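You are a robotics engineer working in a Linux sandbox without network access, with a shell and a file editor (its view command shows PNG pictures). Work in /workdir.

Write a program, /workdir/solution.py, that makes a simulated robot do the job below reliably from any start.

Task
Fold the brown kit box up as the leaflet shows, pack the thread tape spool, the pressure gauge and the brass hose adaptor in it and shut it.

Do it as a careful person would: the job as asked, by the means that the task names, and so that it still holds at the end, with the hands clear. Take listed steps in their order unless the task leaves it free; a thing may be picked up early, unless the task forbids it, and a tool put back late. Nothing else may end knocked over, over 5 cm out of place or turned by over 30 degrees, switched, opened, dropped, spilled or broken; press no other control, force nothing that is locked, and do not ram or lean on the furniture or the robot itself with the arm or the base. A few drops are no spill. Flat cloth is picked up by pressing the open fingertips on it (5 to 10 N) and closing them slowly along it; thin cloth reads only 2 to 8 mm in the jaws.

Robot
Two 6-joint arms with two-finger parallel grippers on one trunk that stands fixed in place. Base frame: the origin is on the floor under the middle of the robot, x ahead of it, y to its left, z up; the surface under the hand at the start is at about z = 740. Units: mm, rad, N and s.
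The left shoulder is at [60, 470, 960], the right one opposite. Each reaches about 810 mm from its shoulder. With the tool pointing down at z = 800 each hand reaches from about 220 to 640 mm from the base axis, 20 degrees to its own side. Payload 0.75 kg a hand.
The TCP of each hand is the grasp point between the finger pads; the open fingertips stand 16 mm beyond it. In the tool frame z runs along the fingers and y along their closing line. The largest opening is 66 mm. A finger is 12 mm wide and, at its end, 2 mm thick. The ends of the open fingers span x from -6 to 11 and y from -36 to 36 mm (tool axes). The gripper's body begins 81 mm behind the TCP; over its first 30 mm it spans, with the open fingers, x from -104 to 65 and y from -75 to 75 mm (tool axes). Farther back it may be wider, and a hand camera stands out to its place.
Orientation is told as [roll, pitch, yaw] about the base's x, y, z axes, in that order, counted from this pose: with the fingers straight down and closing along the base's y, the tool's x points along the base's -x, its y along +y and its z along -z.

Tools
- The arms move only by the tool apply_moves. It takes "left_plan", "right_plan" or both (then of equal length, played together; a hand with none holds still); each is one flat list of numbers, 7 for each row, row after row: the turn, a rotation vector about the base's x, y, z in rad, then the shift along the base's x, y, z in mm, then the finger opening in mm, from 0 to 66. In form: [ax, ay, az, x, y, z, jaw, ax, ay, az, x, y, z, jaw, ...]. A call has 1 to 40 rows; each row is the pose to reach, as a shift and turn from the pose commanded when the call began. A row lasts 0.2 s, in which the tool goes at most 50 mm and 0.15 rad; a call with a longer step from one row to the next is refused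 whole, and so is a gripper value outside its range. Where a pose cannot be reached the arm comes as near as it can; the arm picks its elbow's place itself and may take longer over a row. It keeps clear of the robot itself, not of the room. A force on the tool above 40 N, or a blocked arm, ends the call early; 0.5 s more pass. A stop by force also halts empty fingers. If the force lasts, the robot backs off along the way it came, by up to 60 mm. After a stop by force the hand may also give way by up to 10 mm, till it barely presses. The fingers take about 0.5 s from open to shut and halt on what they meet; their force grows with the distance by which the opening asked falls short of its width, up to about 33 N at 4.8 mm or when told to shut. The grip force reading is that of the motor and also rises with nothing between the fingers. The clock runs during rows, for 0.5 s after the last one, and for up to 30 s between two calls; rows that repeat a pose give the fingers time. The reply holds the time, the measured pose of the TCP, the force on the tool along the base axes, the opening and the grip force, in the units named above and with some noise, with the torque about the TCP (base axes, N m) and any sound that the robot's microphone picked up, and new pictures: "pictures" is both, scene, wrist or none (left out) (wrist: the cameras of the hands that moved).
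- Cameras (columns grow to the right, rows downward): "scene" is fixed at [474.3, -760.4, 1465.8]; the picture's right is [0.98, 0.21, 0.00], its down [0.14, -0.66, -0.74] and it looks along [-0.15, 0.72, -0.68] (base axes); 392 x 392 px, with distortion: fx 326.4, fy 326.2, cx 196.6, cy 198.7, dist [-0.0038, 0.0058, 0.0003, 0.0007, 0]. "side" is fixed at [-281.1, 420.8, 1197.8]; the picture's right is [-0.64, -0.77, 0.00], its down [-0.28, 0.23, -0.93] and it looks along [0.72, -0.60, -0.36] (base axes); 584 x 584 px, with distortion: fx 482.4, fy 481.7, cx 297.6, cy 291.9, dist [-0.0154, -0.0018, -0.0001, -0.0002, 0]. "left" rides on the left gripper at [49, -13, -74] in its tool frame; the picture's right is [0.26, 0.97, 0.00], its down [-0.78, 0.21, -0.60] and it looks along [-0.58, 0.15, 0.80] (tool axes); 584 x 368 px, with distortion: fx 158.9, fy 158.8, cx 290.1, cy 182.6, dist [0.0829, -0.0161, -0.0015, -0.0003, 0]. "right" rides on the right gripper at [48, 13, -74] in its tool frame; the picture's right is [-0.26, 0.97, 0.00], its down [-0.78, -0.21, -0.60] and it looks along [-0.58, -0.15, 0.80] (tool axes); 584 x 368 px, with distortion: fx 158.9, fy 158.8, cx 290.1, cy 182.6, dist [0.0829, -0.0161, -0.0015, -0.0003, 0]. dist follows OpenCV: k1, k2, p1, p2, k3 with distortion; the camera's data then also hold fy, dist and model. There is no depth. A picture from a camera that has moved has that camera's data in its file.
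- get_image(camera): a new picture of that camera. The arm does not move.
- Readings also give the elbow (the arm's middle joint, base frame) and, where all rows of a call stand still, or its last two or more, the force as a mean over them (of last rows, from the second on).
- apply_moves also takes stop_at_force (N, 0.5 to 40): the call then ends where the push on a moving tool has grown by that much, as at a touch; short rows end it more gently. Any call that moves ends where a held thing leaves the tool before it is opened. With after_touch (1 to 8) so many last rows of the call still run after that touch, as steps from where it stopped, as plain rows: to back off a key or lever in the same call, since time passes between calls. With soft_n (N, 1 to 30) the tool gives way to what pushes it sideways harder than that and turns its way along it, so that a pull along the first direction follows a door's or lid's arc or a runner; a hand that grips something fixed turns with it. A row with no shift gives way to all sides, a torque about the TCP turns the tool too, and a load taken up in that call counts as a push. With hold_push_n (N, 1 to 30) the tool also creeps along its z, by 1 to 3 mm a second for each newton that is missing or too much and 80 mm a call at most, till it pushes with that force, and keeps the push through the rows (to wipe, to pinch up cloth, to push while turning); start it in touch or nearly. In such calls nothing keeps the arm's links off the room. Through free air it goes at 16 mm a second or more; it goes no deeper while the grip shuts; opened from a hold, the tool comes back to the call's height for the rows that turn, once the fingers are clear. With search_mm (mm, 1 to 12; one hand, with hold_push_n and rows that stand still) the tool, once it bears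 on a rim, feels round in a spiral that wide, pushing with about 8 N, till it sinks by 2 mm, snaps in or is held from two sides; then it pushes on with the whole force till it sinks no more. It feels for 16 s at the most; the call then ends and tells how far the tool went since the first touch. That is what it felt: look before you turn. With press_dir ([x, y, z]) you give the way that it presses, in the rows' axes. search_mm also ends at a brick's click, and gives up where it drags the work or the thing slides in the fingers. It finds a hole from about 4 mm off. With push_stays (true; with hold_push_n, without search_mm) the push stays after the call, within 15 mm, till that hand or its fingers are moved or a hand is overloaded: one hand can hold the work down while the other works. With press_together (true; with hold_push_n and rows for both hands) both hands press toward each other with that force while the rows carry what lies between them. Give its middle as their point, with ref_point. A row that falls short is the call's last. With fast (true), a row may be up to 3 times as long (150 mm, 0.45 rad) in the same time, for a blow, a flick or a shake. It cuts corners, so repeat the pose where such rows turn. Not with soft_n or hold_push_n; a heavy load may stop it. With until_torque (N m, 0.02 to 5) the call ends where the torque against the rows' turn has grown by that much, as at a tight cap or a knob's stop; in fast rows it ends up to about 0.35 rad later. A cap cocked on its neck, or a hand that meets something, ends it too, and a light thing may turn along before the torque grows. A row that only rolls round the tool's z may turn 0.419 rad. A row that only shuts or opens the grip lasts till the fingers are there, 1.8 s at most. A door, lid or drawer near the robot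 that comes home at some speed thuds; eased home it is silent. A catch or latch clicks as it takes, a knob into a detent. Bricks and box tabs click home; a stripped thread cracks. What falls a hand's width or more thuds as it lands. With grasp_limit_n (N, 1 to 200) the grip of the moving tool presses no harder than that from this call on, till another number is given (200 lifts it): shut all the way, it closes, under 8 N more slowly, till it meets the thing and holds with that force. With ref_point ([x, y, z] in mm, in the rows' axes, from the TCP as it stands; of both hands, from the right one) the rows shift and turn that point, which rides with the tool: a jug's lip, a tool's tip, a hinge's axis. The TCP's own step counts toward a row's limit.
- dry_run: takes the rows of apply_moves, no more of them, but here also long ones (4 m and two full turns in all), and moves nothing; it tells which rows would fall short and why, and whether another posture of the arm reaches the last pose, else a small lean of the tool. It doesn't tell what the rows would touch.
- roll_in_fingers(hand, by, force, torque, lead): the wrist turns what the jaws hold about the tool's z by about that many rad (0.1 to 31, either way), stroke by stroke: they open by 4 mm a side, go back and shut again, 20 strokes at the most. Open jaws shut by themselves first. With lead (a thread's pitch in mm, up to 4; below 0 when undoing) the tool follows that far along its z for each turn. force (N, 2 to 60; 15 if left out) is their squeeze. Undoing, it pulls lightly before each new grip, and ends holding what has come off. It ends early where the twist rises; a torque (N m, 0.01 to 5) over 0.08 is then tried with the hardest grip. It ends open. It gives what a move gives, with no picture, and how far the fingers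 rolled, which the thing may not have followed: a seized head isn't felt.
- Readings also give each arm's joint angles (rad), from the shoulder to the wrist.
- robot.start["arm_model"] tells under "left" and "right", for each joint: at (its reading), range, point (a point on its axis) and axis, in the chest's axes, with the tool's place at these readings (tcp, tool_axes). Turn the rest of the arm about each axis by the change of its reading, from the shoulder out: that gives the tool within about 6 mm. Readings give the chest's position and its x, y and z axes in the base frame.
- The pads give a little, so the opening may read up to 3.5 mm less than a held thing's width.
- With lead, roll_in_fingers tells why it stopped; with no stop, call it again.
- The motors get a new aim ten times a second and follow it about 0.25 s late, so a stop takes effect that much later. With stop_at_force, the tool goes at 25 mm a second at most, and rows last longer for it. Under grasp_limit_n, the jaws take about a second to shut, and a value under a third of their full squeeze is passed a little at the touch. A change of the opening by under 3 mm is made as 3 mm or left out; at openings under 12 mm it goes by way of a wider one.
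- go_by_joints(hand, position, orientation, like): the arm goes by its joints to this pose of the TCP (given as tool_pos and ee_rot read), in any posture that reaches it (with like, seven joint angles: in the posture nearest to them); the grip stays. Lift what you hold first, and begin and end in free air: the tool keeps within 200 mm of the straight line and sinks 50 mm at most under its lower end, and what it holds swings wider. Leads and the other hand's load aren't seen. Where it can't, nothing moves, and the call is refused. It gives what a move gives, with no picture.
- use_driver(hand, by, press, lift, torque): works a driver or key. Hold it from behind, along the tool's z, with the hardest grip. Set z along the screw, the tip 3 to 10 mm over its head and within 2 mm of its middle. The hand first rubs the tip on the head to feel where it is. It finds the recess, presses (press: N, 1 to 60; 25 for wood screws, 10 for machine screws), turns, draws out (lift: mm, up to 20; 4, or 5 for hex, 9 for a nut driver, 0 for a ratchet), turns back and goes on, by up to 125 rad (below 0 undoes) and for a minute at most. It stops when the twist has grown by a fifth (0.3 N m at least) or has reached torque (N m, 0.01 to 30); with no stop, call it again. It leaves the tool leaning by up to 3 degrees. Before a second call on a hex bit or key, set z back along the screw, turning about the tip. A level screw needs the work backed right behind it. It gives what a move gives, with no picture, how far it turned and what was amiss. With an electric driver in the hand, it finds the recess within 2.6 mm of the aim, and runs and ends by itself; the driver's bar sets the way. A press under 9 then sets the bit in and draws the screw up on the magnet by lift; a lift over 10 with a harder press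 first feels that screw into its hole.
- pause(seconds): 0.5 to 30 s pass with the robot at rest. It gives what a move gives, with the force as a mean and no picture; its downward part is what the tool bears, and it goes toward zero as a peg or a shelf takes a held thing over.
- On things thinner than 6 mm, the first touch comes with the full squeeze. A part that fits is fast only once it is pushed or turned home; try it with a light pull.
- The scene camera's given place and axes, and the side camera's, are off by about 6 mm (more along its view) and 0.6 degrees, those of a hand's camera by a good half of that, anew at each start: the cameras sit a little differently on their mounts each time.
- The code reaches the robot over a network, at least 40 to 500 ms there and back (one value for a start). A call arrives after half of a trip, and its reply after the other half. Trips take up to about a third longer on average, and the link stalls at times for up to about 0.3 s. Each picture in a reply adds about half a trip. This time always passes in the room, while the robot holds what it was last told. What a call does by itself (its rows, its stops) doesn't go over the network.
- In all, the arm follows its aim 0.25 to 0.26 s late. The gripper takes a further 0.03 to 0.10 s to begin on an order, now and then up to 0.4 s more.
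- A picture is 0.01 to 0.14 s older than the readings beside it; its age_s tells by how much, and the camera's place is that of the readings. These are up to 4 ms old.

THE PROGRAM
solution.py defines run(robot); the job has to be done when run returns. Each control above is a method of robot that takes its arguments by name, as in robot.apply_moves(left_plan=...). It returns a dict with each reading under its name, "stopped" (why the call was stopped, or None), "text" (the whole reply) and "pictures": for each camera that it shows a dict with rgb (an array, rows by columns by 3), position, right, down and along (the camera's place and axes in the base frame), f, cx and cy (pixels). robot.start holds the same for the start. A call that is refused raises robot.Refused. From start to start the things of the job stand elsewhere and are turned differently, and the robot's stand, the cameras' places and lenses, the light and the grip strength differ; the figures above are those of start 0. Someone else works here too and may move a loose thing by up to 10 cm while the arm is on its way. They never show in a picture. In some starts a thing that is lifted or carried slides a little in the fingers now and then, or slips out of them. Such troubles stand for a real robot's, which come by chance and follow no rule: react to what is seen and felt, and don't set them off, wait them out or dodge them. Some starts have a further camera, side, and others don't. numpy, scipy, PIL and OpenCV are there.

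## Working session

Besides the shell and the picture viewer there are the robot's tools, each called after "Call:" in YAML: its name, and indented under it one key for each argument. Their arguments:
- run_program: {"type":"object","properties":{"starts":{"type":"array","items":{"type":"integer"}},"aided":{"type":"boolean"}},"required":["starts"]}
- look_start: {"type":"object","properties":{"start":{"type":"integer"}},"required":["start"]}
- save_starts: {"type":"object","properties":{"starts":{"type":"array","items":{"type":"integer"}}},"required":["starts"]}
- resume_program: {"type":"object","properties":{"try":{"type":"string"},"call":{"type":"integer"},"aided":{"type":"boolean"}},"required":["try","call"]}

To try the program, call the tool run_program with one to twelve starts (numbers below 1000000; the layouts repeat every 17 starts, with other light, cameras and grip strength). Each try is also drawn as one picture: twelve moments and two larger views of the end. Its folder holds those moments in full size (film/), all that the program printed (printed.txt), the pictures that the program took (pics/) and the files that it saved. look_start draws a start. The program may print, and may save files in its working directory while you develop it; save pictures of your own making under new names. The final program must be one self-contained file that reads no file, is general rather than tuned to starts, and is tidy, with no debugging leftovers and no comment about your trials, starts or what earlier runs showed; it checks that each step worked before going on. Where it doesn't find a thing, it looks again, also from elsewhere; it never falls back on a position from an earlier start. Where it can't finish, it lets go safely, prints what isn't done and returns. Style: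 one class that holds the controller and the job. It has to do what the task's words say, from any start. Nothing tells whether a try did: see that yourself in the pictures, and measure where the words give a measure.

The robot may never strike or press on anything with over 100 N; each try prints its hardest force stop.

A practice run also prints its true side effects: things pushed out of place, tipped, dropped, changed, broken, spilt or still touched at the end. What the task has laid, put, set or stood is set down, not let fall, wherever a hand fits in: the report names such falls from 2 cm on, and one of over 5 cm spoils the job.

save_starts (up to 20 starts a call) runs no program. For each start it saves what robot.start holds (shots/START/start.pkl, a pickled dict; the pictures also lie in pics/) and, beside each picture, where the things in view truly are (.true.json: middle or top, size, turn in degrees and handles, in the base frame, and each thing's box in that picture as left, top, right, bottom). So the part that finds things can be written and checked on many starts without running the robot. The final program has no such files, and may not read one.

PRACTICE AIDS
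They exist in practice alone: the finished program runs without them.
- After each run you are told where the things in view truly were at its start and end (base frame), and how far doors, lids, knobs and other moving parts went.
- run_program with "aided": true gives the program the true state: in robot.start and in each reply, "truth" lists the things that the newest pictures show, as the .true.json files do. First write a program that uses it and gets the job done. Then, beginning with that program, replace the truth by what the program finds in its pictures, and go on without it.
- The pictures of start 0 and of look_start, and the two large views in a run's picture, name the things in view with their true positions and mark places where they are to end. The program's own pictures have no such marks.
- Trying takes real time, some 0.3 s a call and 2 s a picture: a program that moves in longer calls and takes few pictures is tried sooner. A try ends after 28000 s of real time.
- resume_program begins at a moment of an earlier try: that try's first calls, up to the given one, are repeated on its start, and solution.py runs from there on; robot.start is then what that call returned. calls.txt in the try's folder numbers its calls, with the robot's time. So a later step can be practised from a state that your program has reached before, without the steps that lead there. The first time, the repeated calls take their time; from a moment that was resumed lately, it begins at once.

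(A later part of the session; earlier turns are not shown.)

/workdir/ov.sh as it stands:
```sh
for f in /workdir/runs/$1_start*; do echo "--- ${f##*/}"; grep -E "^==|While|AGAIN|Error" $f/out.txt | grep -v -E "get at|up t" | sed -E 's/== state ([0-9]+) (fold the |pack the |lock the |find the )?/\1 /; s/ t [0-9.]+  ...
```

Call:
run_program:
  starts: [34,36,38,40,41,43,44,37,45]
  aided: true

```text
start 34: the program ran to its end; ended at 1188 s after 400 calls; force stops 0; side effects: none; picture: runs/067_start34/film.png
truly, at the start (base frame, mm): brown kit box middle [438.0, 68.0, 741.0], turned 159.0 degrees; thread tape spool middle [402.0, -331.0, 749.0], turned -169.0 degrees; brown kit box inside top [437.0, 67.0, 743.0], turned 159.0 degrees; pressure gauge middle [629.0, -266.0, 750.0], turned -35.0 degrees; brass hose adaptor middle [312.0, -283.0, 751.0], turned 146.0 degrees; brown kit box right back ear middle [305.0, 20.0, 741.0], turned to 0.0 degrees (shut 90.0, open 0.0); brown kit box right side middle [337.0, 106.0, 741.0], turned to -0.0 degrees (shut 90.0, open 0.0); brown kit box back wall middle [405.0, -18.0, 741.0], turned to -0.0 degrees (shut 90.0, open 0.0); brown kit box right lid wing middle [284.0, -69.0, 741.0], turned to 0.0 degrees (shut 90.0, open 0.0); brown kit box right front ear middle [370.0, 192.0, 741.0], turned to -0.0 degrees (shut 90.0, open 0.0); brown kit box lid middle [375.0, -100.0, 741.0], turned to -0.0 degrees (shut 90.0, open 0.0); brown kit box front wall middle [470.0, 155.0, 741.0], turned to -0.0 degrees (shut 90.0, open 0.0); brown kit box left back ear middle [506.0, -55.0, 741.0], turned to 0.0 degrees (shut 90.0, open 0.0); brown kit box left side middle [538.0, 31.0, 741.0], turned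 to -0.0 degrees (shut 90.0, open 0.0); brown kit box wall top middle [480.0, 182.0, 741.0], turned to -0.0 degrees (shut 90.0, open 0.0); brown kit box inner wall middle [490.0, 208.0, 741.0], turned to -0.0 degrees (shut 90.0, open 0.0)
truly, at the end (base frame, mm): brown kit box middle [413.0, -74.0, 741.0], turned -4.0 degrees; brown kit box wall top middle [409.0, -137.0, 793.0], turned to 82.0 degrees (shut 90.0, open 0.0); brown kit box front wall middle [409.0, -141.0, 767.0], turned to 89.5 degrees (shut 90.0, open 0.0); brown kit box inner wall middle [409.0, -134.0, 768.0], turned to 97.1 degrees (shut 90.0, open 0.0); brown kit box lid flap middle [410.0, -129.0, 765.0], turned to 84.5 degrees (shut 90.0, open 0.0); brown kit box left side middle [332.0, -69.0, 767.0], turned to 90.9 degrees (shut 90.0, open 0.0); brown kit box lid middle [413.0, -67.0, 789.0], turned to 95.2 degrees (shut 90.0, open 0.0); brown kit box left lid wing middle [339.0, -64.0, 770.0], turned to 97.9 degrees (shut 90.0, open 0.0); brown kit box right side middle [494.0, -79.0, 767.0], turned to 90.2 degrees (shut 90.0, open 0.0); brown kit box left back ear middle [365.0, -7.0, 767.0], turned to 89.5 degrees (shut 90.0, open 0.0); brown kit box back wall middle [417.0, -7.0, 767.0], turned to 87.7 degrees (shut 90.0, open 0.0)
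truly, parts that move: brown kit box right back ear turns from 90 (shut) to 0 (open) degrees: 0 at the start, -61.3 to 149 on the way, 89.5 at the end; brown kit box right side turns from 90 (shut) to 0 (open) degrees: -0 at the start, -0 to 155.5 on the way, 90.2 at the end; brown kit box back wall turns from 90 (shut) to 0 (open) degrees: -0 at the start, -3.7 to 90.5 on the way, 87.7 at the end; brown kit box right lid wing turns from 90 (shut) to 0 (open) degrees: 0 at the start, 0 to 156.9 on the way, 92.9 at the end; brown kit box right front ear turns from 90 (shut) to 0 (open) degrees: -0 at the start, -61.3 to 147.6 on the way, 89.6 at the end; brown kit box lid turns from 90 (shut) to 0 (open) degrees: -0 at the start, -0.3 to 95.3 on the way, 95.2 at the end; brown kit box front wall turns from 90 (shut) to 0 (open) degrees: -0 at the start, -0 to 90.5 on the way, 89.5 at the end; brown kit box left back ear turns from 90 (shut) to 0 (open) degrees: 0 at the start, -71.4 to 147 on the way, 89.5 at the end

start 36: the program ran to its end; ended at 1082 s after 395 calls; force stops 0; side effects: none; picture: runs/067_start36/film.png
truly, at the start (base frame, mm): brown kit box middle [425.0, 62.0, 741.0], turned 22.0 degrees; thread tape spool middle [266.0, -308.0, 749.0], turned 54.0 degrees; brown kit box inside top [425.0, 64.0, 743.0], turned 22.0 degrees; pressure gauge middle [513.0, -219.0, 750.0], turned -68.0 degrees; brass hose adaptor middle [422.0, -228.0, 751.0], turned -55.0 degrees; brown kit box left side middle [326.0, 22.0, 741.0], turned to -0.0 degrees (shut 90.0, open 0.0); brown kit box left back ear middle [291.0, 106.0, 741.0], turned to 0.0 degrees (shut 90.0, open 0.0); brown kit box left front ear middle [362.0,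 -64.0, 741.0], turned to -0.0 degrees (shut 90.0, open 0.0); brown kit box back wall middle [390.0, 148.0, 741.0], turned to -0.0 degrees (shut 90.0, open 0.0); brown kit box left lid wing middle [267.0, 194.0, 741.0], turned to 0.0 degrees (shut 90.0, open 0.0); brown kit box front wall middle [460.0, -23.0, 741.0], turned to -0.0 degrees (shut 90.0, open 0.0); brown kit box wall top middle [471.0, -50.0, 741.0], turned to -0.0 degrees (shut 90.0, open 0.0); brown kit box lid middle [357.0, 228.0, 741.0], turned to -0.0 degrees (shut 90.0, open 0.0); brown kit box inner wall middle [482.0, -76.0, 741.0], turned to -0.0 degrees (shut 90.0, open 0.0); brown kit box right side middle [524.0, 103.0, 741.0], turned to -0.0 degrees (shut 90.0, open 0.0); brown kit box right back ear middle [489.0, 188.0, 741.0], turned to 0.0 degrees (shut 90.0, open 0.0)
truly, at the end (base frame, mm): brown kit box middle [387.0, -53.0, 741.0], turned -8.0 degrees; thread tape spool middle [350.0, -51.0, 752.0], turned 1.0 degrees; brass hose adaptor middle [401.0, -17.0, 754.0], turned 105.0 degrees; brown kit box wall top middle [378.0, -116.0, 793.0], turned to 81.8 degrees (shut 90.0, open 0.0); brown kit box front wall middle [378.0, -120.0, 767.0], turned to 89.5 degrees (shut 90.0, open 0.0); brown kit box inner wall middle [379.0, -113.0, 768.0], turned to 97.3 degrees (shut 90.0, open 0.0); brown kit box lid flap middle [380.0, -108.0, 766.0], turned to 84.8 degrees (shut 90.0, open 0.0); brown kit box lid middle [388.0, -46.0, 790.0], turned to 95.0 degrees (shut 90.0, open 0.0); brown kit box left side middle [306.0, -42.0, 767.0], turned to 89.8 degrees (shut 90.0, open 0.0); brown kit box left lid wing middle [314.0, -38.0, 771.0], turned to 97.5 degrees (shut 90.0, open 0.0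); brown kit box left back ear middle [343.0, 17.0, 767.0], turned to 89.5 degrees (shut 90.0, open 0.0); brown kit box right side middle [468.0, -65.0, 767.0], turned to 90.2 degrees (shut 90.0, open 0.0); brown kit box back wall middle [396.0, 14.0, 767.0], turned to 87.7 degrees (shut 90.0, open 0.0)
truly, parts that move: brown kit box left side turns from 90 (shut) to 0 (open) degrees: -0 at the start, -0 to 154.2 on the way, 89.8 at the end; brown kit box left back ear turns from 90 (shut) to 0 (open) degrees: 0 at the start, -56.8 to 147 on the way, 89.5 at the end; brown kit box left front ear turns from 90 (shut) to 0 (open) degrees: -0 at the start, -56.9 to 148 on the way, 89.6 at the end; brown kit box back wall turns from 90 (shut) to 0 (open) degrees: -0 at the start, -4.4 to 90.5 on the way, 87.7 at the end; brown kit box left lid wing turns from 90 (shut) to 0 (open) degrees: 0 at the start, 0 to 164.8 on the way, 97.5 at the end; brown kit box front wall turns from 90 (shut) to 0 (open) degrees: -0 at the start, -5.3 to 90.5 on the way, 89.5 at the end; brown kit box wall top turns from 90 (shut) to 0 (open) degrees: -0 at the start, -0.4 to 98.4 on the way, 81.8 at the end; brown kit box lid turns from 90 (shut) to 0 (open) degrees: -0 at the start, -0.3 to 95.2 on the way, 95 at the end

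start 38: the program ran to its end; ended at 1829 s after 688 calls; force stops 0; side effects: none; picture: runs/067_start38/film.png
truly, at the start (base frame, mm): brown kit box middle [445.0, 195.0, 741.0], turned 25.0 degrees; thread tape spool middle [495.0, -53.0, 749.0], turned -102.0 degrees; brown kit box inside top [444.0, 196.0, 743.0], turned 25.0 degrees; pressure gauge middle [605.0, -101.0, 750.0], turned 75.0 degrees; brass hose adaptor middle [407.0, -2.0, 751.0], turned -58.0 degrees; brown kit box left back ear middle [309.0, 233.0, 741.0], turned to 0.0 degrees (shut 90.0, open 0.0); brown kit box left side middle [348.0, 150.0, 741.0], turned to -0.0 degrees (shut 90.0, open 0.0); brown kit box back wall middle [406.0, 278.0, 741.0], turned to -0.0 degrees (shut 90.0, open 0.0); brown kit box left front ear middle [387.0, 66.0, 741.0], turned to -0.0 degrees (shut 90.0, open 0.0); brown kit box left lid wing middle [281.0, 319.0, 741.0], turned to 0.0 degrees (shut 90.0, open 0.0); brown kit box lid middle [369.0, 357.0, 741.0], turned to -0.0 degrees (shut 90.0, open 0.0); brown kit box front wall middle [484.0, 111.0, 741.0], turned to -0.0 degrees (shut 90.0, open 0.0); brown kit box inner wall middle [508.0, 59.0, 741.0], turned to -0.0 degrees (shut 90.0, open 0.0); brown kit box right back ear middle [503.0, 323.0, 741.0], turned to 0.0 degrees (shut 90.0, open 0.0); brown kit box wall top middle [496.0, 85.0, 741.0], turned to -0.0 degrees (shut 90.0, open 0.0); brown kit box right side middle [542.0, 240.0, 741.0], turned to -0.0 degrees (shut 90.0, open 0.0)
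truly, at the end (base frame, mm): brown kit box middle [441.0, 17.0, 741.0], turned -7.0 degrees; leaflet middle [611.0, 444.0, 873.0], turned -46.0 degrees; brown kit box back wall middle [449.0, 84.0, 767.0], turned to 87.7 degrees (shut 90.0, open 0.0); brown kit box wall top middle [433.0, -47.0, 793.0], turned to 81.1 degrees (shut 90.0, open 0.0); brown kit box front wall middle [433.0, -50.0, 767.0], turned to 89.5 degrees (shut 90.0, open 0.0); brown kit box left side middle [360.0, 26.0, 767.0], turned to 91.2 degrees (shut 90.0, open 0.0); brown kit box inner wall middle [434.0, -43.0, 768.0], turned to 98.0 degrees (shut 90.0, open 0.0); brown kit box lid middle [442.0, 24.0, 789.0], turned to 95.3 degrees (shut 90.0, open 0.0); brown kit box right front ear middle [485.0, -52.0, 767.0], turned to 89.6 degrees (shut 90.0, open 0.0); brown kit box right lid wing middle [516.0, 13.0, 770.0], turned to 94.7 degrees (shut 90.0, open 0.0); brown kit box right side middle [522.0, 7.0, 767.0], turned to 89.8 degrees (shut 90.0, open 0.0)
truly, parts that move: brown kit box left back ear turns from 90 (shut) to 0 (open) degrees: 0 at the start, -75.5 to 147.3 on the way, 89.5 at the end; brown kit box left side turns from 90 (shut) to 0 (open) degrees: -0 at the start, -0 to 160 on the way, 91.2 at the end; brown kit box back wall turns from 90 (shut) to 0 (open) degrees: -0 at the start, -6.6 to 90.5 on the way, 87.7 at the end; brown kit box left front ear turns from 90 (shut) to 0 (open) degrees: -0 at the start, -75.5 to 150.5 on the way, 89.6 at the end; brown kit box left lid wing turns from 90 (shut) to 0 (open) degrees: 0 at the start, 0 to 162.3 on the way, 96.1 at the end; brown kit box lid turns from 90 (shut) to 0 (open) degrees: -0 at the start, -0.5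 to 95.3 on the way, 95.3 at the end; brown kit box front wall turns from 90 (shut) to 0 (open) degrees: -0 at the start, -6.2 to 90.5 on the way, 89.5 at the end; brown kit box inner wall turns from 90 (shut) to 0 (open) degrees: -0 at the start, -1.1 to 107.7 on the way, 98 at the end

start 40: the program ran to its end; ended at 1228 s after 464 calls; force stops 0; side effects: none; picture: runs/067_start40/film.png
truly, at the start (base frame, mm): brown kit box middle [317.0, 131.0, 741.0], turned 38.0 degrees; thread tape spool middle [591.0, -179.0, 749.0], turned -64.0 degrees; brown kit box inside top [316.0, 132.0, 743.0], turned 38.0 degrees; pressure gauge middle [616.0, 59.0, 750.0], turned -53.0 degrees; brass hose adaptor middle [503.0, -49.0, 751.0], turned -75.0 degrees; brown kit box right back ear middle [346.0, 269.0, 741.0], turned to 0.0 degrees (shut 90.0, open 0.0); brown kit box right side middle [402.0, 196.0, 741.0], turned to -0.0 degrees (shut 90.0, open 0.0); brown kit box back wall middle [261.0, 204.0, 741.0], turned to -0.0 degrees (shut 90.0, open 0.0); brown kit box right lid wing middle [282.0, 334.0, 741.0], turned to 0.0 degrees (shut 90.0, open 0.0); brown kit box lid middle [208.0, 273.0, 741.0], turned to -0.0 degrees (shut 90.0, open 0.0); brown kit box right front ear middle [458.0, 123.0, 741.0], turned to -0.0 degrees (shut 90.0, open 0.0); brown kit box front wall middle [373.0, 58.0, 741.0], turned to -0.0 degrees (shut 90.0, open 0.0); brown kit box left back ear middle [176.0, 138.0, 741.0], turned to 0.0 degrees (shut 90.0, open 0.0); brown kit box left side middle [232.0, 65.0, 741.0], turned to -0.0 degrees (shut 90.0, open 0.0); brown kit box wall top middle [391.0, 35.0, 741.0], turned to -0.0 degrees (shut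 90.0, open 0.0); brown kit box left front ear middle [289.0, -8.0, 741.0], turned to -0.0 degrees (shut 90.0, open 0.0)
truly, at the end (base frame, mm): brown kit box middle [455.0, -60.0, 741.0], turned -4.0 degrees; brass hose adaptor middle [464.0, -25.0, 754.0], turned -74.0 degrees; leaflet middle [551.0, 476.0, 873.0], turned -38.0 degrees; brown kit box wall top middle [450.0, -124.0, 793.0], turned to 81.3 degrees (shut 90.0, open 0.0); brown kit box front wall middle [450.0, -127.0, 767.0], turned to 89.5 degrees (shut 90.0, open 0.0); brown kit box inner wall middle [451.0, -120.0, 768.0], turned to 97.8 degrees (shut 90.0, open 0.0); brown kit box lid flap middle [451.0, -115.0, 765.0], turned to 84.4 degrees (shut 90.0, open 0.0); brown kit box left side middle [374.0, -55.0, 767.0], turned to 90.9 degrees (shut 90.0, open 0.0); brown kit box left lid wing middle [380.0, -50.0, 770.0], turned to 94.8 degrees (shut 90.0, open 0.0); brown kit box lid middle [455.0, -53.0, 789.0], turned to 95.3 degrees (shut 90.0, open 0.0); brown kit box right lid wing middle [530.0, -60.0, 770.0], turned to 96.0 degrees (shut 90.0, open 0.0); brown kit box right side middle [536.0, -66.0, 767.0], turned to 90.4 degrees (shut 90.0, open 0.0); brown kit box left back ear middle [407.0, 7.0, 767.0], turned to 89.5 degrees (shut 90.0, open 0.0); brown kit box back wall middle [459.0, 7.0, 767.0], turned to 87.7 degrees (shut 90.0, open 0.0); brown kit box right back ear middle [512.0, -1.0, 767.0], turned to 89.5 degrees (shut 90.0, open 0.0)
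truly, parts that move: brown kit box right back ear turns from 90 (shut) to 0 (open) degrees: 0 at the start, -70.7 to 147.3 on the way, 89.5 at the end; brown kit box right side turns from 90 (shut) to 0 (open) degrees: -0 at the start, -0 to 158.5 on the way, 90.4 at the end; brown kit box back wall turns from 90 (shut) to 0 (open) degrees: -0 at the start, -2 to 90.5 on the way, 87.7 at the end; brown kit box right lid wing turns from 90 (shut) to 0 (open) degrees: 0 at the start, 0 to 162.3 on the way, 96 at the end; brown kit box lid turns from 90 (shut) to 0 (open) degrees: -0 at the start, -0.3 to 95.3 on the way, 95.3 at the end; brown kit box right front ear turns from 90 (shut) to 0 (open) degrees: -0 at the start, -70.7 to 148.2 on the way, 89.6 at the end; brown kit box front wall turns from 90 (shut) to 0 (open) degrees: -0 at the start, -7.8 to 90.5 on the way, 89.5 at the end; brown kit box left back ear turns from 90 (shut) to 0 (open) degrees: 0 at the start, -71.8 to 147.1 on the way, 89.5 at the end

start 41: the program ran to its end; ended at 1210 s after 428 calls; force stops 0; side effects: none; picture: runs/067_start41/film.png
truly, at the start (base frame, mm): brown kit box middle [473.0, 56.0, 741.0], turned 154.0 degrees; thread tape spool middle [403.0, -351.0, 749.0], turned -36.0 degrees; brown kit box inside top [472.0, 54.0, 743.0], turned 154.0 degrees; pressure gauge middle [422.0, -438.0, 750.0], turned -57.0 degrees; brass hose adaptor middle [276.0, -251.0, 751.0], turned 147.0 degrees; brown kit box right back ear middle [337.0, 20.0, 741.0], turned to 0.0 degrees (shut 90.0, open 0.0); brown kit box right side middle [377.0, 102.0, 741.0], turned to -0.0 degrees (shut 90.0, open 0.0); brown kit box back wall middle [433.0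, -27.0, 741.0], turned to -0.0 degrees (shut 90.0, open 0.0); brown kit box right lid wing middle [307.0, -66.0, 741.0], turned to 0.0 degrees (shut 90.0, open 0.0); brown kit box right front ear middle [417.0, 186.0, 741.0], turned to -0.0 degrees (shut 90.0, open 0.0); brown kit box lid middle [395.0, -106.0, 741.0], turned to -0.0 degrees (shut 90.0, open 0.0); brown kit box left lid wing middle [480.0, -150.0, 741.0], turned to 0.0 degrees (shut 90.0, open 0.0); brown kit box lid flap middle [359.0, -180.0, 741.0], turned to 0.0 degrees (shut 90.0, open 0.0); brown kit box front wall middle [513.0, 139.0, 741.0], turned to -0.0 degrees (shut 90.0, open 0.0); brown kit box wall top middle [526.0, 165.0, 741.0], turned to -0.0 degrees (shut 90.0, open 0.0); brown kit box left back ear middle [529.0, -74.0, 741.0], turned to 0.0 degrees (shut 90.0, open 0.0)
truly, at the end (base frame, mm): brown kit box middle [387.0, -51.0, 741.0], turned 7.0 degrees; thread tape spool middle [348.0, -62.0, 752.0], turned 150.0 degrees; brown kit box inside top [387.0, -50.0, 743.0], turned 7.0 degrees; pressure gauge middle [425.0, -59.0, 753.0], turned -85.0 degrees; brass hose adaptor middle [389.0, -17.0, 754.0], turned -54.0 degrees; brown kit box wall top middle [395.0, -114.0, 793.0], turned to 81.5 degrees (shut 90.0, open 0.0); brown kit box front wall middle [395.0, -118.0, 767.0], turned to 89.5 degrees (shut 90.0, open 0.0); brown kit box inner wall middle [394.0, -111.0, 768.0], turned to 97.6 degrees (shut 90.0, open 0.0); brown kit box lid flap middle [394.0, -106.0, 766.0], turned to 85.1 degrees (shut 90.0, open 0.0); brown kit box right front ear middle [446.0, -108.0, 766.0], turned to 89.6 degrees (shut 90.0, open 0.0); brown kit box left side middle [307.0, -61.0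, 767.0], turned to 91.1 degrees (shut 90.0, open 0.0); brown kit box left lid wing middle [313.0, -55.0, 771.0], turned to 99.6 degrees (shut 90.0, open 0.0); brown kit box lid middle [387.0, -44.0, 790.0], turned to 94.6 degrees (shut 90.0, open 0.0); brown kit box back wall middle [380.0, 16.0, 767.0], turned to 87.7 degrees (shut 90.0, open 0.0); brown kit box left back ear middle [328.0, 6.0, 766.0], turned to 89.5 degrees (shut 90.0, open 0.0); brown kit box right lid wing middle [461.0, -38.0, 771.0], turned to 97.7 degrees (shut 90.0, open 0.0)
truly, parts that move: brown kit box right back ear turns from 90 (shut) to 0 (open) degrees: 0 at the start, -68.4 to 148.9 on the way, 89.5 at the end; brown kit box right side turns from 90 (shut) to 0 (open) degrees: -0 at the start, -0 to 157.8 on the way, 91.1 at the end; brown kit box back wall turns from 90 (shut) to 0 (open) degrees: -0 at the start, -4.3 to 90.5 on the way, 87.7 at the end; brown kit box right lid wing turns from 90 (shut) to 0 (open) degrees: 0 at the start, 0 to 164.4 on the way, 97.7 at the end; brown kit box right front ear turns from 90 (shut) to 0 (open) degrees: -0 at the start, -68.5 to 149.1 on the way, 89.6 at the end; brown kit box lid turns from 90 (shut) to 0 (open) degrees: -0 at the start, -0.5 to 95.1 on the way, 94.6 at the end; brown kit box left lid wing turns from 90 (shut) to 0 (open) degrees: 0 at the start, 0 to 167.7 on the way, 99.6 at the end; brown kit box lid flap turns from 90 (shut) to 0 (open) degrees: 0 at the start, 0 to 121.5 on the way, 85.1 at the end

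start 43: the program ran to its end; ended at 1398 s after 614 calls; force stops 0; side effects: none; picture: runs/067_start43/film.png
truly, at the start (base frame, mm): brown kit box middle [432.0, 16.0, 741.0], turned -5.0 degrees; thread tape spool middle [454.0, -380.0, 749.0], turned 156.0 degrees; brown kit box inside top [432.0, 17.0, 743.0], turned -5.0 degrees; pressure gauge middle [481.0, -247.0, 750.0], turned -133.0 degrees; brass hose adaptor middle [342.0, -387.0, 751.0], turned -171.0 degrees; brown kit box left side middle [325.0, 26.0, 741.0], turned to -0.0 degrees (shut 90.0, open 0.0); brown kit box left front ear middle [317.0, -66.0, 741.0], turned to -0.0 degrees (shut 90.0, open 0.0); brown kit box left back ear middle [334.0, 117.0, 741.0], turned to 0.0 degrees (shut 90.0, open 0.0); brown kit box front wall middle [423.0, -76.0, 741.0], turned to -0.0 degrees (shut 90.0, open 0.0); brown kit box wall top middle [421.0, -105.0, 741.0], turned to -0.0 degrees (shut 90.0, open 0.0); brown kit box inner wall middle [418.0, -133.0, 741.0], turned to -0.0 degrees (shut 90.0, open 0.0); brown kit box back wall middle [441.0, 108.0, 741.0], turned to -0.0 degrees (shut 90.0, open 0.0); brown kit box left lid wing middle [354.0, 206.0, 741.0], turned to 0.0 degrees (shut 90.0, open 0.0); brown kit box right side middle [539.0, 6.0, 741.0], turned to -0.0 degrees (shut 90.0, open 0.0); brown kit box right front ear middle [530.0, -86.0, 741.0], turned to -0.0 degrees (shut 90.0, open 0.0); brown kit box lid middle [449.0, 194.0, 741.0], turned to -0.0 degrees (shut 90.0, open 0.0)
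truly, at the end (base frame, mm): brown kit box middle [404.0, -71.0, 741.0], turned 0.0 degrees; thread tape spool middle [364.0, -77.0, 752.0], turned -39.0 degrees; pressure gauge middle [436.0, -84.0, 753.0], turned -91.0 degrees; brass hose adaptor middle [409.0, -38.0, 754.0], turned -59.0 degrees; brown kit box wall top middle [403.0, -134.0, 793.0], turned to 81.6 degrees (shut 90.0, open 0.0); brown kit box front wall middle [403.0, -138.0, 767.0], turned to 89.5 degrees (shut 90.0, open 0.0); brown kit box inner wall middle [403.0, -130.0, 768.0], turned to 97.5 degrees (shut 90.0, open 0.0); brown kit box lid flap middle [403.0, -126.0, 765.0], turned to 84.5 degrees (shut 90.0, open 0.0); brown kit box left side middle [323.0, -71.0, 767.0], turned to 91.5 degrees (shut 90.0, open 0.0); brown kit box lid middle [404.0, -64.0, 789.0], turned to 95.2 degrees (shut 90.0, open 0.0); brown kit box right lid wing middle [478.0, -66.0, 770.0], turned to 96.5 degrees (shut 90.0, open 0.0); brown kit box right side middle [485.0, -71.0, 767.0], turned to 89.8 degrees (shut 90.0, open 0.0); brown kit box left back ear middle [351.0, -7.0, 766.0], turned to 89.5 degrees (shut 90.0, open 0.0); brown kit box back wall middle [404.0, -3.0, 767.0], turned to 87.7 degrees (shut 90.0, open 0.0); brown kit box right back ear middle [457.0, -7.0, 767.0], turned to 89.5 degrees (shut 90.0, open 0.0)
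truly, parts that move: brown kit box left side turns from 90 (shut) to 0 (open) degrees: -0 at the start, -0 to 160.4 on the way, 91.5 at the end; brown kit box left front ear turns from 90 (shut) to 0 (open) degrees: -0 at the start, -76.8 to 147.5 on the way, 89.6 at the end; brown kit box left back ear turns from 90 (shut) to 0 (open) degrees: 0 at the start, -76.8 to 149.8 on the way, 89.5 at the end; brown kit box front wall turns from 90 (shut) to 0 (open) degrees: -0 at the start, -3.5 to 90.5 on the way, 89.5 at the end; brown kit box wall top turns from 90 (shut) to 0 (open) degrees: -0 at the start, -0.7 to 98.3 on the way, 81.6 at the end; brown kit box inner wall turns from 90 (shut) to 0 (open) degrees: -0 at the start, -0.8 to 109.1 on the way, 97.5 at the end; brown kit box back wall turns from 90 (shut) to 0 (open) degrees: -0 at the start, -3.2 to 90.5 on the way, 87.7 at the end; brown kit box left lid wing turns from 90 (shut) to 0 (open) degrees: 0 at the start, 0 to 162.3 on the way, 96.2 at the end

start 44: the program ran to its end; ended at 1542 s after 622 calls; force stops 0; side effects: none; picture: runs/067_start44/film.png
truly, at the start (base frame, mm): brown kit box middle [372.0, 196.0, 741.0], turned 26.0 degrees; thread tape spool middle [608.0, 70.0, 749.0], turned 41.0 degrees; brown kit box inside top [371.0, 198.0, 743.0], turned 26.0 degrees; pressure gauge middle [392.0, -10.0, 750.0], turned 151.0 degrees; brass hose adaptor middle [536.0, -27.0, 751.0], turned -169.0 degrees; brown kit box back wall middle [332.0, 279.0, 741.0], turned to -0.0 degrees (shut 90.0, open 0.0); brown kit box left side middle [275.0, 150.0, 741.0], turned to -0.0 degrees (shut 90.0, open 0.0); brown kit box right side middle [469.0, 243.0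, 741.0], turned to -0.0 degrees (shut 90.0, open 0.0); brown kit box left back ear middle [236.0, 233.0, 741.0], turned to 0.0 degrees (shut 90.0, open 0.0); brown kit box front wall middle [412.0, 113.0, 741.0], turned to -0.0 degrees (shut 90.0, open 0.0); brown kit box right back ear middle [429.0, 325.0, 741.0], turned to 0.0 degrees (shut 90.0, open 0.0); brown kit box lid middle [294.0, 358.0, 741.0], turned to -0.0 degrees (shut 90.0, open 0.0); brown kit box wall top middle [424.0, 87.0, 741.0], turned to -0.0 degrees (shut 90.0, open 0.0); brown kit box left front ear middle [316.0, 66.0, 741.0], turned to -0.0 degrees (shut 90.0, open 0.0); brown kit box right front ear middle [508.0, 159.0, 741.0], turned to -0.0 degrees (shut 90.0, open 0.0); brown kit box left lid wing middle [207.0, 319.0, 741.0], turned to 0.0 degrees (shut 90.0, open 0.0)
truly, at the end (base frame, mm): thread tape spool middle [499.0, 136.0, 752.0], turned -88.0 degrees; brown kit box inside top [461.0, 135.0, 743.0], turned 174.0 degrees; brown kit box wall top middle [467.0, 200.0, 793.0], turned to 81.2 degrees (shut 90.0, open 0.0); brown kit box front wall middle [468.0, 203.0, 767.0], turned to 89.5 degrees (shut 90.0, open 0.0); brown kit box inner wall middle [467.0, 196.0, 768.0], turned to 97.9 degrees (shut 90.0, open 0.0); brown kit box right side middle [380.0, 145.0, 767.0], turned to 89.8 degrees (shut 90.0, open 0.0); brown kit box lid flap middle [467.0, 192.0, 766.0], turned to 85.0 degrees (shut 90.0, open 0.0); brown kit box right lid wing middle [386.0, 139.0, 771.0], turned to 96.4 degrees (shut 90.0, open 0.0); leaflet middle [599.0, 412.0, 873.0], turned -58.0 degrees; brown kit box lid middle [460.0, 130.0, 790.0], turned to 94.7 degrees (shut 90.0, open 0.0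); brown kit box right back ear middle [402.0, 79.0, 767.0], turned to 89.5 degrees (shut 90.0, open 0.0); brown kit box left lid wing middle [536.0, 124.0, 771.0], turned to 94.7 degrees (shut 90.0, open 0.0); brown kit box back wall middle [454.0, 70.0, 767.0], turned to 87.7 degrees (shut 90.0, open 0.0); brown kit box left side middle [542.0, 129.0, 767.0], turned to 89.8 degrees (shut 90.0, open 0.0); brown kit box left back ear middle [508.0, 68.0, 767.0], turned to 89.5 degrees (shut 90.0, open 0.0)
truly, parts that move: brown kit box back wall turns from 90 (shut) to 0 (open) degrees: -0 at the start, -2.6 to 90.5 on the way, 87.7 at the end; brown kit box left side turns from 90 (shut) to 0 (open) degrees: -0 at the start, -0 to 153 on the way, 89.8 at the end; brown kit box right side turns from 90 (shut) to 0 (open) degrees: -0 at the start, -0 to 159.3 on the way, 89.8 at the end; brown kit box left back ear turns from 90 (shut) to 0 (open) degrees: 0 at the start, -52.6 to 148.1 on the way, 89.5 at the end; brown kit box front wall turns from 90 (shut) to 0 (open) degrees: -0 at the start, -4.2 to 90.5 on the way, 89.5 at the end; brown kit box right back ear turns from 90 (shut) to 0 (open) degrees: 0 at the start, -73.2 to 146.7 on the way, 89.5 at the end; brown kit box lid turns from 90 (shut) to 0 (open) degrees: -0 at the start, -0.6 to 95.1 on the way, 94.7 at the end; brown kit box wall top turns from 90 (shut) to 0 (open) degrees: -0 at the start, -0.2 to 98.5 on the way, 81.2 at the end

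start 37: the program ran to its end; ended at 1223 s after 456 calls; force stops 0; side effects: none; picture: runs/067_start37/film.png
truly, at the start (base frame, mm): brown kit box middle [321.0, 303.0, 741.0], turned 63.0 degrees; thread tape spool middle [540.0, 185.0, 749.0], turned -106.0 degrees; brown kit box inside top [320.0, 304.0, 743.0], turned 63.0 degrees; pressure gauge middle [512.0, -57.0, 750.0], turned 97.0 degrees; brass hose adaptor middle [324.0, -6.0, 751.0], turned -124.0 degrees; brown kit box front wall middle [404.0, 261.0, 741.0], turned to -0.0 degrees (shut 90.0, open 0.0); brown kit box left front ear middle [356.0, 166.0, 741.0], turned to -0.0 degrees (shut 90.0, open 0.0); brown kit box wall top middle [430.0, 248.0, 741.0], turned to -0.0 degrees (shut 90.0, open 0.0); brown kit box right side middle [370.0, 399.0, 741.0], turned to -0.0 degrees (shut 90.0, open 0.0); brown kit box right front ear middle [452.0, 357.0, 741.0], turned to -0.0 degrees (shut 90.0, open 0.0); brown kit box inner wall middle [455.0, 236.0, 741.0], turned to -0.0 degrees (shut 90.0, open 0.0); brown kit box left side middle [273.0, 207.0, 741.0], turned to -0.0 degrees (shut 90.0, open 0.0); brown kit box back wall middle [239.0, 344.0, 741.0], turned to -0.0 degrees (shut 90.0, open 0.0); brown kit box right back ear middle [288.0, 440.0, 741.0], turned to 0.0 degrees (shut 90.0, open 0.0); brown kit box left back ear middle [191.0, 249.0, 741.0], turned to 0.0 degrees (shut 90.0, open 0.0); leaflet middle [557.0, 517.0, 873.0], turned -39.0 degrees
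truly, at the end (base frame, mm): brown kit box middle [474.0, -67.0, 741.0], turned -2.0 degrees; brass hose adaptor middle [483.0, -32.0, 754.0], turned -56.0 degrees; brown kit box wall top middle [472.0, -131.0, 793.0], turned to 81.8 degrees (shut 90.0, open 0.0); leaflet middle [557.0, 517.0, 873.0], turned -39.0 degrees; brown kit box front wall middle [472.0, -134.0, 767.0], turned to 89.5 degrees (shut 90.0, open 0.0); brown kit box inner wall middle [473.0, -127.0, 768.0], turned to 97.3 degrees (shut 90.0, open 0.0); brown kit box lid flap middle [473.0, -122.0, 766.0], turned to 85.1 degrees (shut 90.0, open 0.0); brown kit box left side middle [393.0, -65.0, 767.0], turned to 89.7 degrees (shut 90.0, open 0.0); brown kit box left lid wing middle [399.0, -60.0, 771.0], turned to 96.0 degrees (shut 90.0, open 0.0); brown kit box lid middle [475.0, -60.0, 790.0], turned to 94.7 degrees (shut 90.0, open 0.0); brown kit box left back ear middle [423.0, -2.0, 767.0], turned to 89.5 degrees (shut 90.0, open 0.0); brown kit box right lid wing middle [550.0, -65.0, 771.0], turned to 94.8 degrees (shut 90.0, open 0.0); brown kit box right side middle [555.0, -70.0, 767.0], turned to 90.8 degrees (shut 90.0, open 0.0); brown kit box back wall middle [476.0, 0.0, 767.0], turned to 87.7 degrees (shut 90.0, open 0.0); brown kit box right back ear middle [529.0, -5.0, 767.0], turned to 89.5 degrees (shut 90.0, open 0.0)
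truly, parts that move: brown kit box front wall turns from 90 (shut) to 0 (open) degrees: -0 at the start, -3.6 to 90.5 on the way, 89.5 at the end; brown kit box left front ear turns from 90 (shut) to 0 (open) degrees: -0 at the start, -60.7 to 151 on the way, 89.6 at the end; brown kit box wall top turns from 90 (shut) to 0 (open) degrees: -0 at the start, -0.2 to 98.2 on the way, 81.8 at the end; brown kit box right side turns from 90 (shut) to 0 (open) degrees: -0 at the start, -0 to 156.2 on the way, 90.8 at the end; brown kit box right front ear turns from 90 (shut) to 0 (open) degrees: -0 at the start, -63.3 to 149 on the way, 89.6 at the end; brown kit box inner wall turns from 90 (shut) to 0 (open) degrees: -0 at the start, -0 to 101.4 on the way, 97.3 at the end; brown kit box left side turns from 90 (shut) to 0 (open) degrees: -0 at the start, -0 to 155.3 on the way, 89.7 at the end; brown kit box back wall turns from 90 (shut) to 0 (open) degrees: -0 at the start, -3 to 90.5 on the way, 87.7 at the end

start 45: the program ran to its end; ended at 134 s after 117 calls; force stops 0; side effects: none; picture: runs/067_start45/film.png
truly, at the start (base frame, mm): brown kit box middle [394.0, 116.0, 741.0], turned 95.0 degrees; thread tape spool middle [644.0, 130.0, 749.0], turned -143.0 degrees; brown kit box inside top [392.0, 115.0, 743.0], turned 95.0 degrees; pressure gauge middle [606.0, -85.0, 750.0], turned -92.0 degrees; brass hose adaptor middle [435.0, -68.0, 751.0], turned -165.0 degrees; brown kit box left back ear middle [311.0, 2.0, 741.0], turned to 0.0 degrees (shut 90.0, open 0.0); brown kit box left lid wing middle [220.0, 5.0, 741.0], turned to 0.0 degrees (shut 90.0, open 0.0); brown kit box left side middle [402.0, 9.0, 741.0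], turned to -0.0 degrees (shut 90.0, open 0.0); brown kit box back wall middle [302.0, 108.0, 741.0], turned to -0.0 degrees (shut 90.0, open 0.0); brown kit box lid middle [215.0, 101.0, 741.0], turned to -0.0 degrees (shut 90.0, open 0.0); brown kit box lid flap middle [133.0, 95.0, 741.0], turned to 0.0 degrees (shut 90.0, open 0.0); brown kit box right back ear middle [294.0, 215.0, 741.0], turned to 0.0 degrees (shut 90.0, open 0.0); brown kit box left front ear middle [494.0, 16.0, 741.0], turned to -0.0 degrees (shut 90.0, open 0.0); brown kit box right side middle [385.0, 222.0, 741.0], turned to -0.0 degrees (shut 90.0, open 0.0); brown kit box right lid wing middle [204.0, 197.0, 741.0], turned to 0.0 degrees (shut 90.0, open 0.0); brown kit box front wall middle [486.0, 123.0, 741.0], turned to -0.0 degrees (shut 90.0, open 0.0)
truly, at the end (base frame, mm): brown kit box middle [394.0, 116.0, 741.0], turned 95.0 degrees; thread tape spool middle [690.0, 106.0, 749.0], turned -135.0 degrees; brown kit box inside top [392.0, 115.0, 743.0], turned 95.0 degrees; pressure gauge middle [606.0, -85.0, 750.0], turned -92.0 degrees; brass hose adaptor middle [435.0, -68.0, 751.0], turned -165.0 degrees; brown kit box right back ear middle [294.0, 215.0, 741.0], turned to 0.0 degrees (shut 90.0, open 0.0); brown kit box right side middle [385.0, 222.0, 741.0], turned to -0.0 degrees (shut 90.0, open 0.0); brown kit box right lid wing middle [204.0, 197.0, 741.0], turned to 0.0 degrees (shut 90.0, open 0.0); brown kit box right front ear middle [477.0, 230.0, 741.0], turned to -0.0 degrees (shut 90.0, open 0.0); leaflet middle [580.0, 425.0, 873.0], turned -46.0 degrees; brown kit box back wall middle [302.0, 108.0, 741.0], turned to -0.0 degrees (shut 90.0, open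 0.0); brown kit box lid middle [215.0, 101.0, 741.0], turned to -0.0 degrees (shut 90.0, open 0.0); brown kit box front wall middle [486.0, 123.0, 741.0], turned to -0.0 degrees (shut 90.0, open 0.0); brown kit box wall top middle [514.0, 125.0, 741.0], turned to -0.0 degrees (shut 90.0, open 0.0); brown kit box lid flap middle [133.0, 95.0, 741.0], turned to 0.0 degrees (shut 90.0, open 0.0); brown kit box inner wall middle [543.0, 127.0, 741.0], turned to -0.0 degrees (shut 90.0, open 0.0)
truly, parts that move: brown kit box left back ear turns from 90 (shut) to 0 (open) degrees: 0 at the start, 0 to 0 on the way, 0 at the end; brown kit box left lid wing turns from 90 (shut) to 0 (open) degrees: 0 at the start, 0 to 0 on the way, 0 at the end; brown kit box left side turns from 90 (shut) to 0 (open) degrees: -0 at the start, -0 to -0 on the way, -0 at the end; brown kit box back wall turns from 90 (shut) to 0 (open) degrees: -0 at the start, -0 to -0 on the way, -0 at the end; brown kit box lid turns from 90 (shut) to 0 (open) degrees: -0 at the start, -0 to -0 on the way, -0 at the end; brown kit box lid flap turns from 90 (shut) to 0 (open) degrees: 0 at the start, 0 to 0 on the way, 0 at the end; brown kit box right back ear turns from 90 (shut) to 0 (open) degrees: 0 at the start, 0 to 0 on the way, 0 at the end; brown kit box left front ear turns from 90 (shut) to 0 (open) degrees: -0 at the start, -0 to -0 on the way, -0 at the end
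```

```bash
cd /workdir; sh ov.sh 067 | fold -w 250
```

```text
--- 067_start34
14 things;46 side+;71 side-;88 fe-;105 be+;124 fe+;143 be-;[179] AGAIN;[200] AGAIN;227 front wall;249 flap;270 wing-;304 wing+;328 raise the lid;345 adaptor;358 spool;369 gauge;370 check the contents;398 shut the lid;

--- 067_start36
14 things;37 side+;70 side-;88 fe-;102 be+;120 be-;138 fe+;[172] AGAIN;[195] AGAIN;219 front wall;253 flap;274 wing+;306 wing-;325 raise the lid;337 adaptor;348 spool;359 gauge;360 check the contents;392 shut the lid;

--- 067_start37
14 things;91 side-;116 side+;136 fe+;158 be+;171 be-;191 fe-;[241] AGAIN;266 front wall;291 flap;326 wing-;347 wing+;371 raise the lid;387 adaptor;410 spool;421 gauge;422 check the contents;454 shut the lid;

--- 067_start38
14 things;!!the side- was not under the finger.;116 side-;142 side+;159 fe+;180 be+;197 fe-;221 be-;!!row 11 (right hand): the arm was blocked (hand on something outside);!!row 11 (right hand): the arm was blocked (hand on something outside);[377] AG
AIN;404 front wall;425 flap;[450] AGAIN;[474] AGAIN;[498] AGAIN;525 wing+;560 wing-;583 raise the lid;599 adaptor;624 spool;651 gauge;652 check the contents;686 shut the lid;

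--- 067_start40
14 things;68 side+;[108] AGAIN;123 side-;137 be+;152 be-;168 fe-;188 fe+;[226] AGAIN;[253] AGAIN;277 front wall;303 flap;324 wing+;354 wing-;374 raise the lid;390 adaptor;405 spool;429 gauge;430 check the contents;462 shut the lid;

--- 067_start41
14 things;40 side+;66 side-;82 fe-;99 fe+;113 be-;132 be+;[175] AGAIN;[198] AGAIN;222 front wall;250 flap;[274] AGAIN;294 wing-;331 wing+;357 raise the lid;374 adaptor;385 spool;396 gauge;397 check the contents;425 shut the lid;

--- 067_start43
14 things;!!the side- was not under the finger.;75 side-;[103] AGAIN;[127] AGAIN;[151] AGAIN;[177] AGAIN;197 side+;215 be-;228 fe-;241 fe+;263 be+;[294] AGAIN;[322] AGAIN;[348] AGAIN;[371] AGAIN;[404] AGAIN;429 front wall;456 flap;483 wing+;522 wing-
;541 raise the lid;558 adaptor;571 spool;582 gauge;583 check the contents;611 shut the lid;

--- 067_start44
14 things;59 side+;102 side-;116 be+;128 be-;144 fe-;164 fe+;[222] AGAIN;[252] AGAIN;[285] AGAIN;[318] AGAIN;[351] AGAIN;376 front wall;397 flap;427 wing+;461 wing-;480 raise the lid;522 adaptor;533 spool;!!row 9 (left hand): the held thing left the 
tool;587 gauge;588 check the contents;620 shut the lid;

--- 067_start45
14 things;
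```

```bash
cd /workdir; ls; wc -l part_*.py; cat runs/067_start45/out.txt | cut -c1-260 | head -150
```

```text
__pycache__
an.py
an2.py
an3.py
an4.py
box.py
build.sh
cal.pkl
core.py
core_old.py
dev.py
dev2.py
dev3.py
devc.py
devsol.py
dry.py
e1.py
e10.py
e11.py
e12.py
e13.py
e14.py
e2.py
e3.py
e4.py
e5.py
e6.py
e7.py
e8.py
e9.py
ed.py
exp_lid.py
fin.py
final.py
fit0.py
fitfinger.py
geo.py
kin.py
lg.sh
m1.txt
m2.txt
mk.sh
mock.py
mock.txt
mount.py
old1
ov.sh
p062.pkl
p064.pkl
p1.py
part_head.py
part_job.py
part_motion.py
part_plan.py
part_vision.py
pics
runs
shots
show.py
show2.py
solution.py
start0
t1.py
t10.py
t11.py
t12.py
t13.py
t2.py
t20.py
t21.py
t22.py
t23.py
t24.py
t25.py
t26.py
t27.py
t28.py
t29.py
t3.py
t30.py
t31.py
t32.py
t4.py
t5.py
t6.py
t7.py
t8.py
t9.py
tools.py
top.py
trial.py
v
v1.py
v2.py
   278 part_head.py
  1067 part_job.py
   191 part_motion.py
   371 part_plan.py
   399 part_vision.py
  2306 total
[6] tour (1.0 0.0) (394.2 120.6 1.7)
[14] tour (599.0 39.5) (397.5 117.5 1.7)
[14] tour (218.5 361.5) (268.5 105.3 4.8)
[14] tour (599.0 39.5) (397.5 117.5 1.7)
[14] part adaptor (437.6 -65.1 0.0) 3.7 10 (435.0 -68.0 -4.5)
[14] part spool (645.6 130.7 0.0) 6.5 10 (644.0 130.0 -4.1)
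[14] part gauge (615.8 -83.8 3.1) 4.7 10 (606.0 -85.0 -3.2)
[14] DONE find the things
== state 14 find the things t 43.5 cpu 10
[14] DONE get at the adaptor
== state 14 get at the adaptor t 43.5 cpu 10
[15] part spool (691.8 112.9 0.0) 0.9 1 (689.0 106.0 -3.9)
While trying to get at the spool: the spool is out of reach.
[21] watch 91.0 8.5 (0.3 -0.1 -0.0)
[23] part adaptor (446.2 -77.6 0.0) 1.5 2 (435.0 -68.0 -4.5)
[25] part spool (693.3 106.0 0.0) 1.7 2 (690.0 106.0 -3.9)
[27] part gauge (616.0 -84.4 3.1) 1.8 2 (606.0 -85.0 -3.2)
While trying to get at the spool: there is no place for the spool.
[32] watch 62.5 6.5 (0.1 0.0 -0.0)
[34] part adaptor (445.8 -76.7 0.0) 1.5 2 (435.0 -68.0 -4.5)
[36] part spool (692.4 106.2 0.0) 1.8 2 (690.0 106.0 -3.9)
[38] part gauge (616.2 -84.9 3.1) 1.8 2 (606.0 -85.0 -3.2)
While trying to get at the spool: there is no place for the spool.
[43] watch 79.5 7.5 (0.0 -0.1 -0.0)
[45] part adaptor (446.0 -76.2 0.0) 1.5 2 (435.0 -68.0 -4.5)
[47] part spool (692.9 106.2 0.0) 1.7 2 (690.0 106.0 -3.9)
[49] part gauge (616.7 -85.1 3.1) 1.8 2 (606.0 -85.0 -3.2)
While trying to get at the spool: there is no place for the spool.
[54] watch 86.5 5.0 (0.0 -0.0 0.0)
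[56] part adaptor (446.7 -77.3 0.0) 1.4 2 (435.0 -68.0 -4.5)
[58] part spool (693.1 106.0 0.0) 1.7 2 (690.0 106.0 -3.9)
[60] part gauge (616.0 -84.9 -3.1) 1.8 2 (606.0 -85.0 -3.2)
While trying to get at the spool: there is no place for the spool.
[65] watch 89.0 6.5 (0.1 -0.0 -0.0)
[67] part adaptor (445.3 -75.3 0.0) 1.4 2 (435.0 -68.0 -4.5)
[69] part spool (693.3 105.8 0.0) 1.7 2 (690.0 106.0 -3.9)
[71] part gauge (618.2 -85.1 3.1) 1.7 2 (606.0 -85.0 -3.2)
While trying to get at the spool: there is no place for the spool.
[76] watch 89.5 7.5 (0.0 -0.0 -0.0)
[78] part adaptor (447.1 -78.0 0.0) 1.4 2 (435.0 -68.0 -4.5)
[80] part spool (692.9 106.0 0.0) 1.8 2 (690.0 106.0 -3.9)
[82] part gauge (616.7 -84.9 -3.1) 1.8 2 (606.0 -85.0 -3.2)
While trying to get at the spool: there is no place for the spool.
[87] watch 91.5 8.0 (0.0 -0.0 -0.0)
[89] part adaptor (445.3 -74.2 0.0) 1.5 2 (435.0 -68.0 -4.5)
[91] part spool (693.1 105.8 0.0) 1.7 2 (690.0 106.0 -3.9)
[93] part gauge (616.4 -85.1 3.1) 1.7 2 (606.0 -85.0 -3.2)
While trying to get at the spool: there is no place for the spool.
[98] watch 87.0 5.5 (0.0 0.1 -0.0)
[100] part adaptor (445.3 -74.4 0.0) 1.5 2 (435.0 -68.0 -4.5)
[102] part spool (693.3 105.6 0.0) 1.7 2 (690.0 106.0 -3.9)
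[104] part gauge (616.9 -85.1 3.1) 1.8 2 (606.0 -85.0 -3.2)
While trying to get at the spool: there is no place for the spool.
[109] watch 89.5 7.0 (0.1 0.0 -0.0)
[111] part adaptor (444.7 -74.4 0.0) 1.4 2 (435.0 -68.0 -4.5)
[113] part spool (694.0 105.1 0.0) 1.7 2 (690.0 106.0 -3.9)
[115] part gauge (616.9 -85.3 -3.1) 1.7 2 (606.0 -85.0 -3.2)
While trying to get at the spool: there is no place for the spool.
The job is not finished: I could not get at the spool, nor what comes after that. Done: find the things, get at the adaptor.
```

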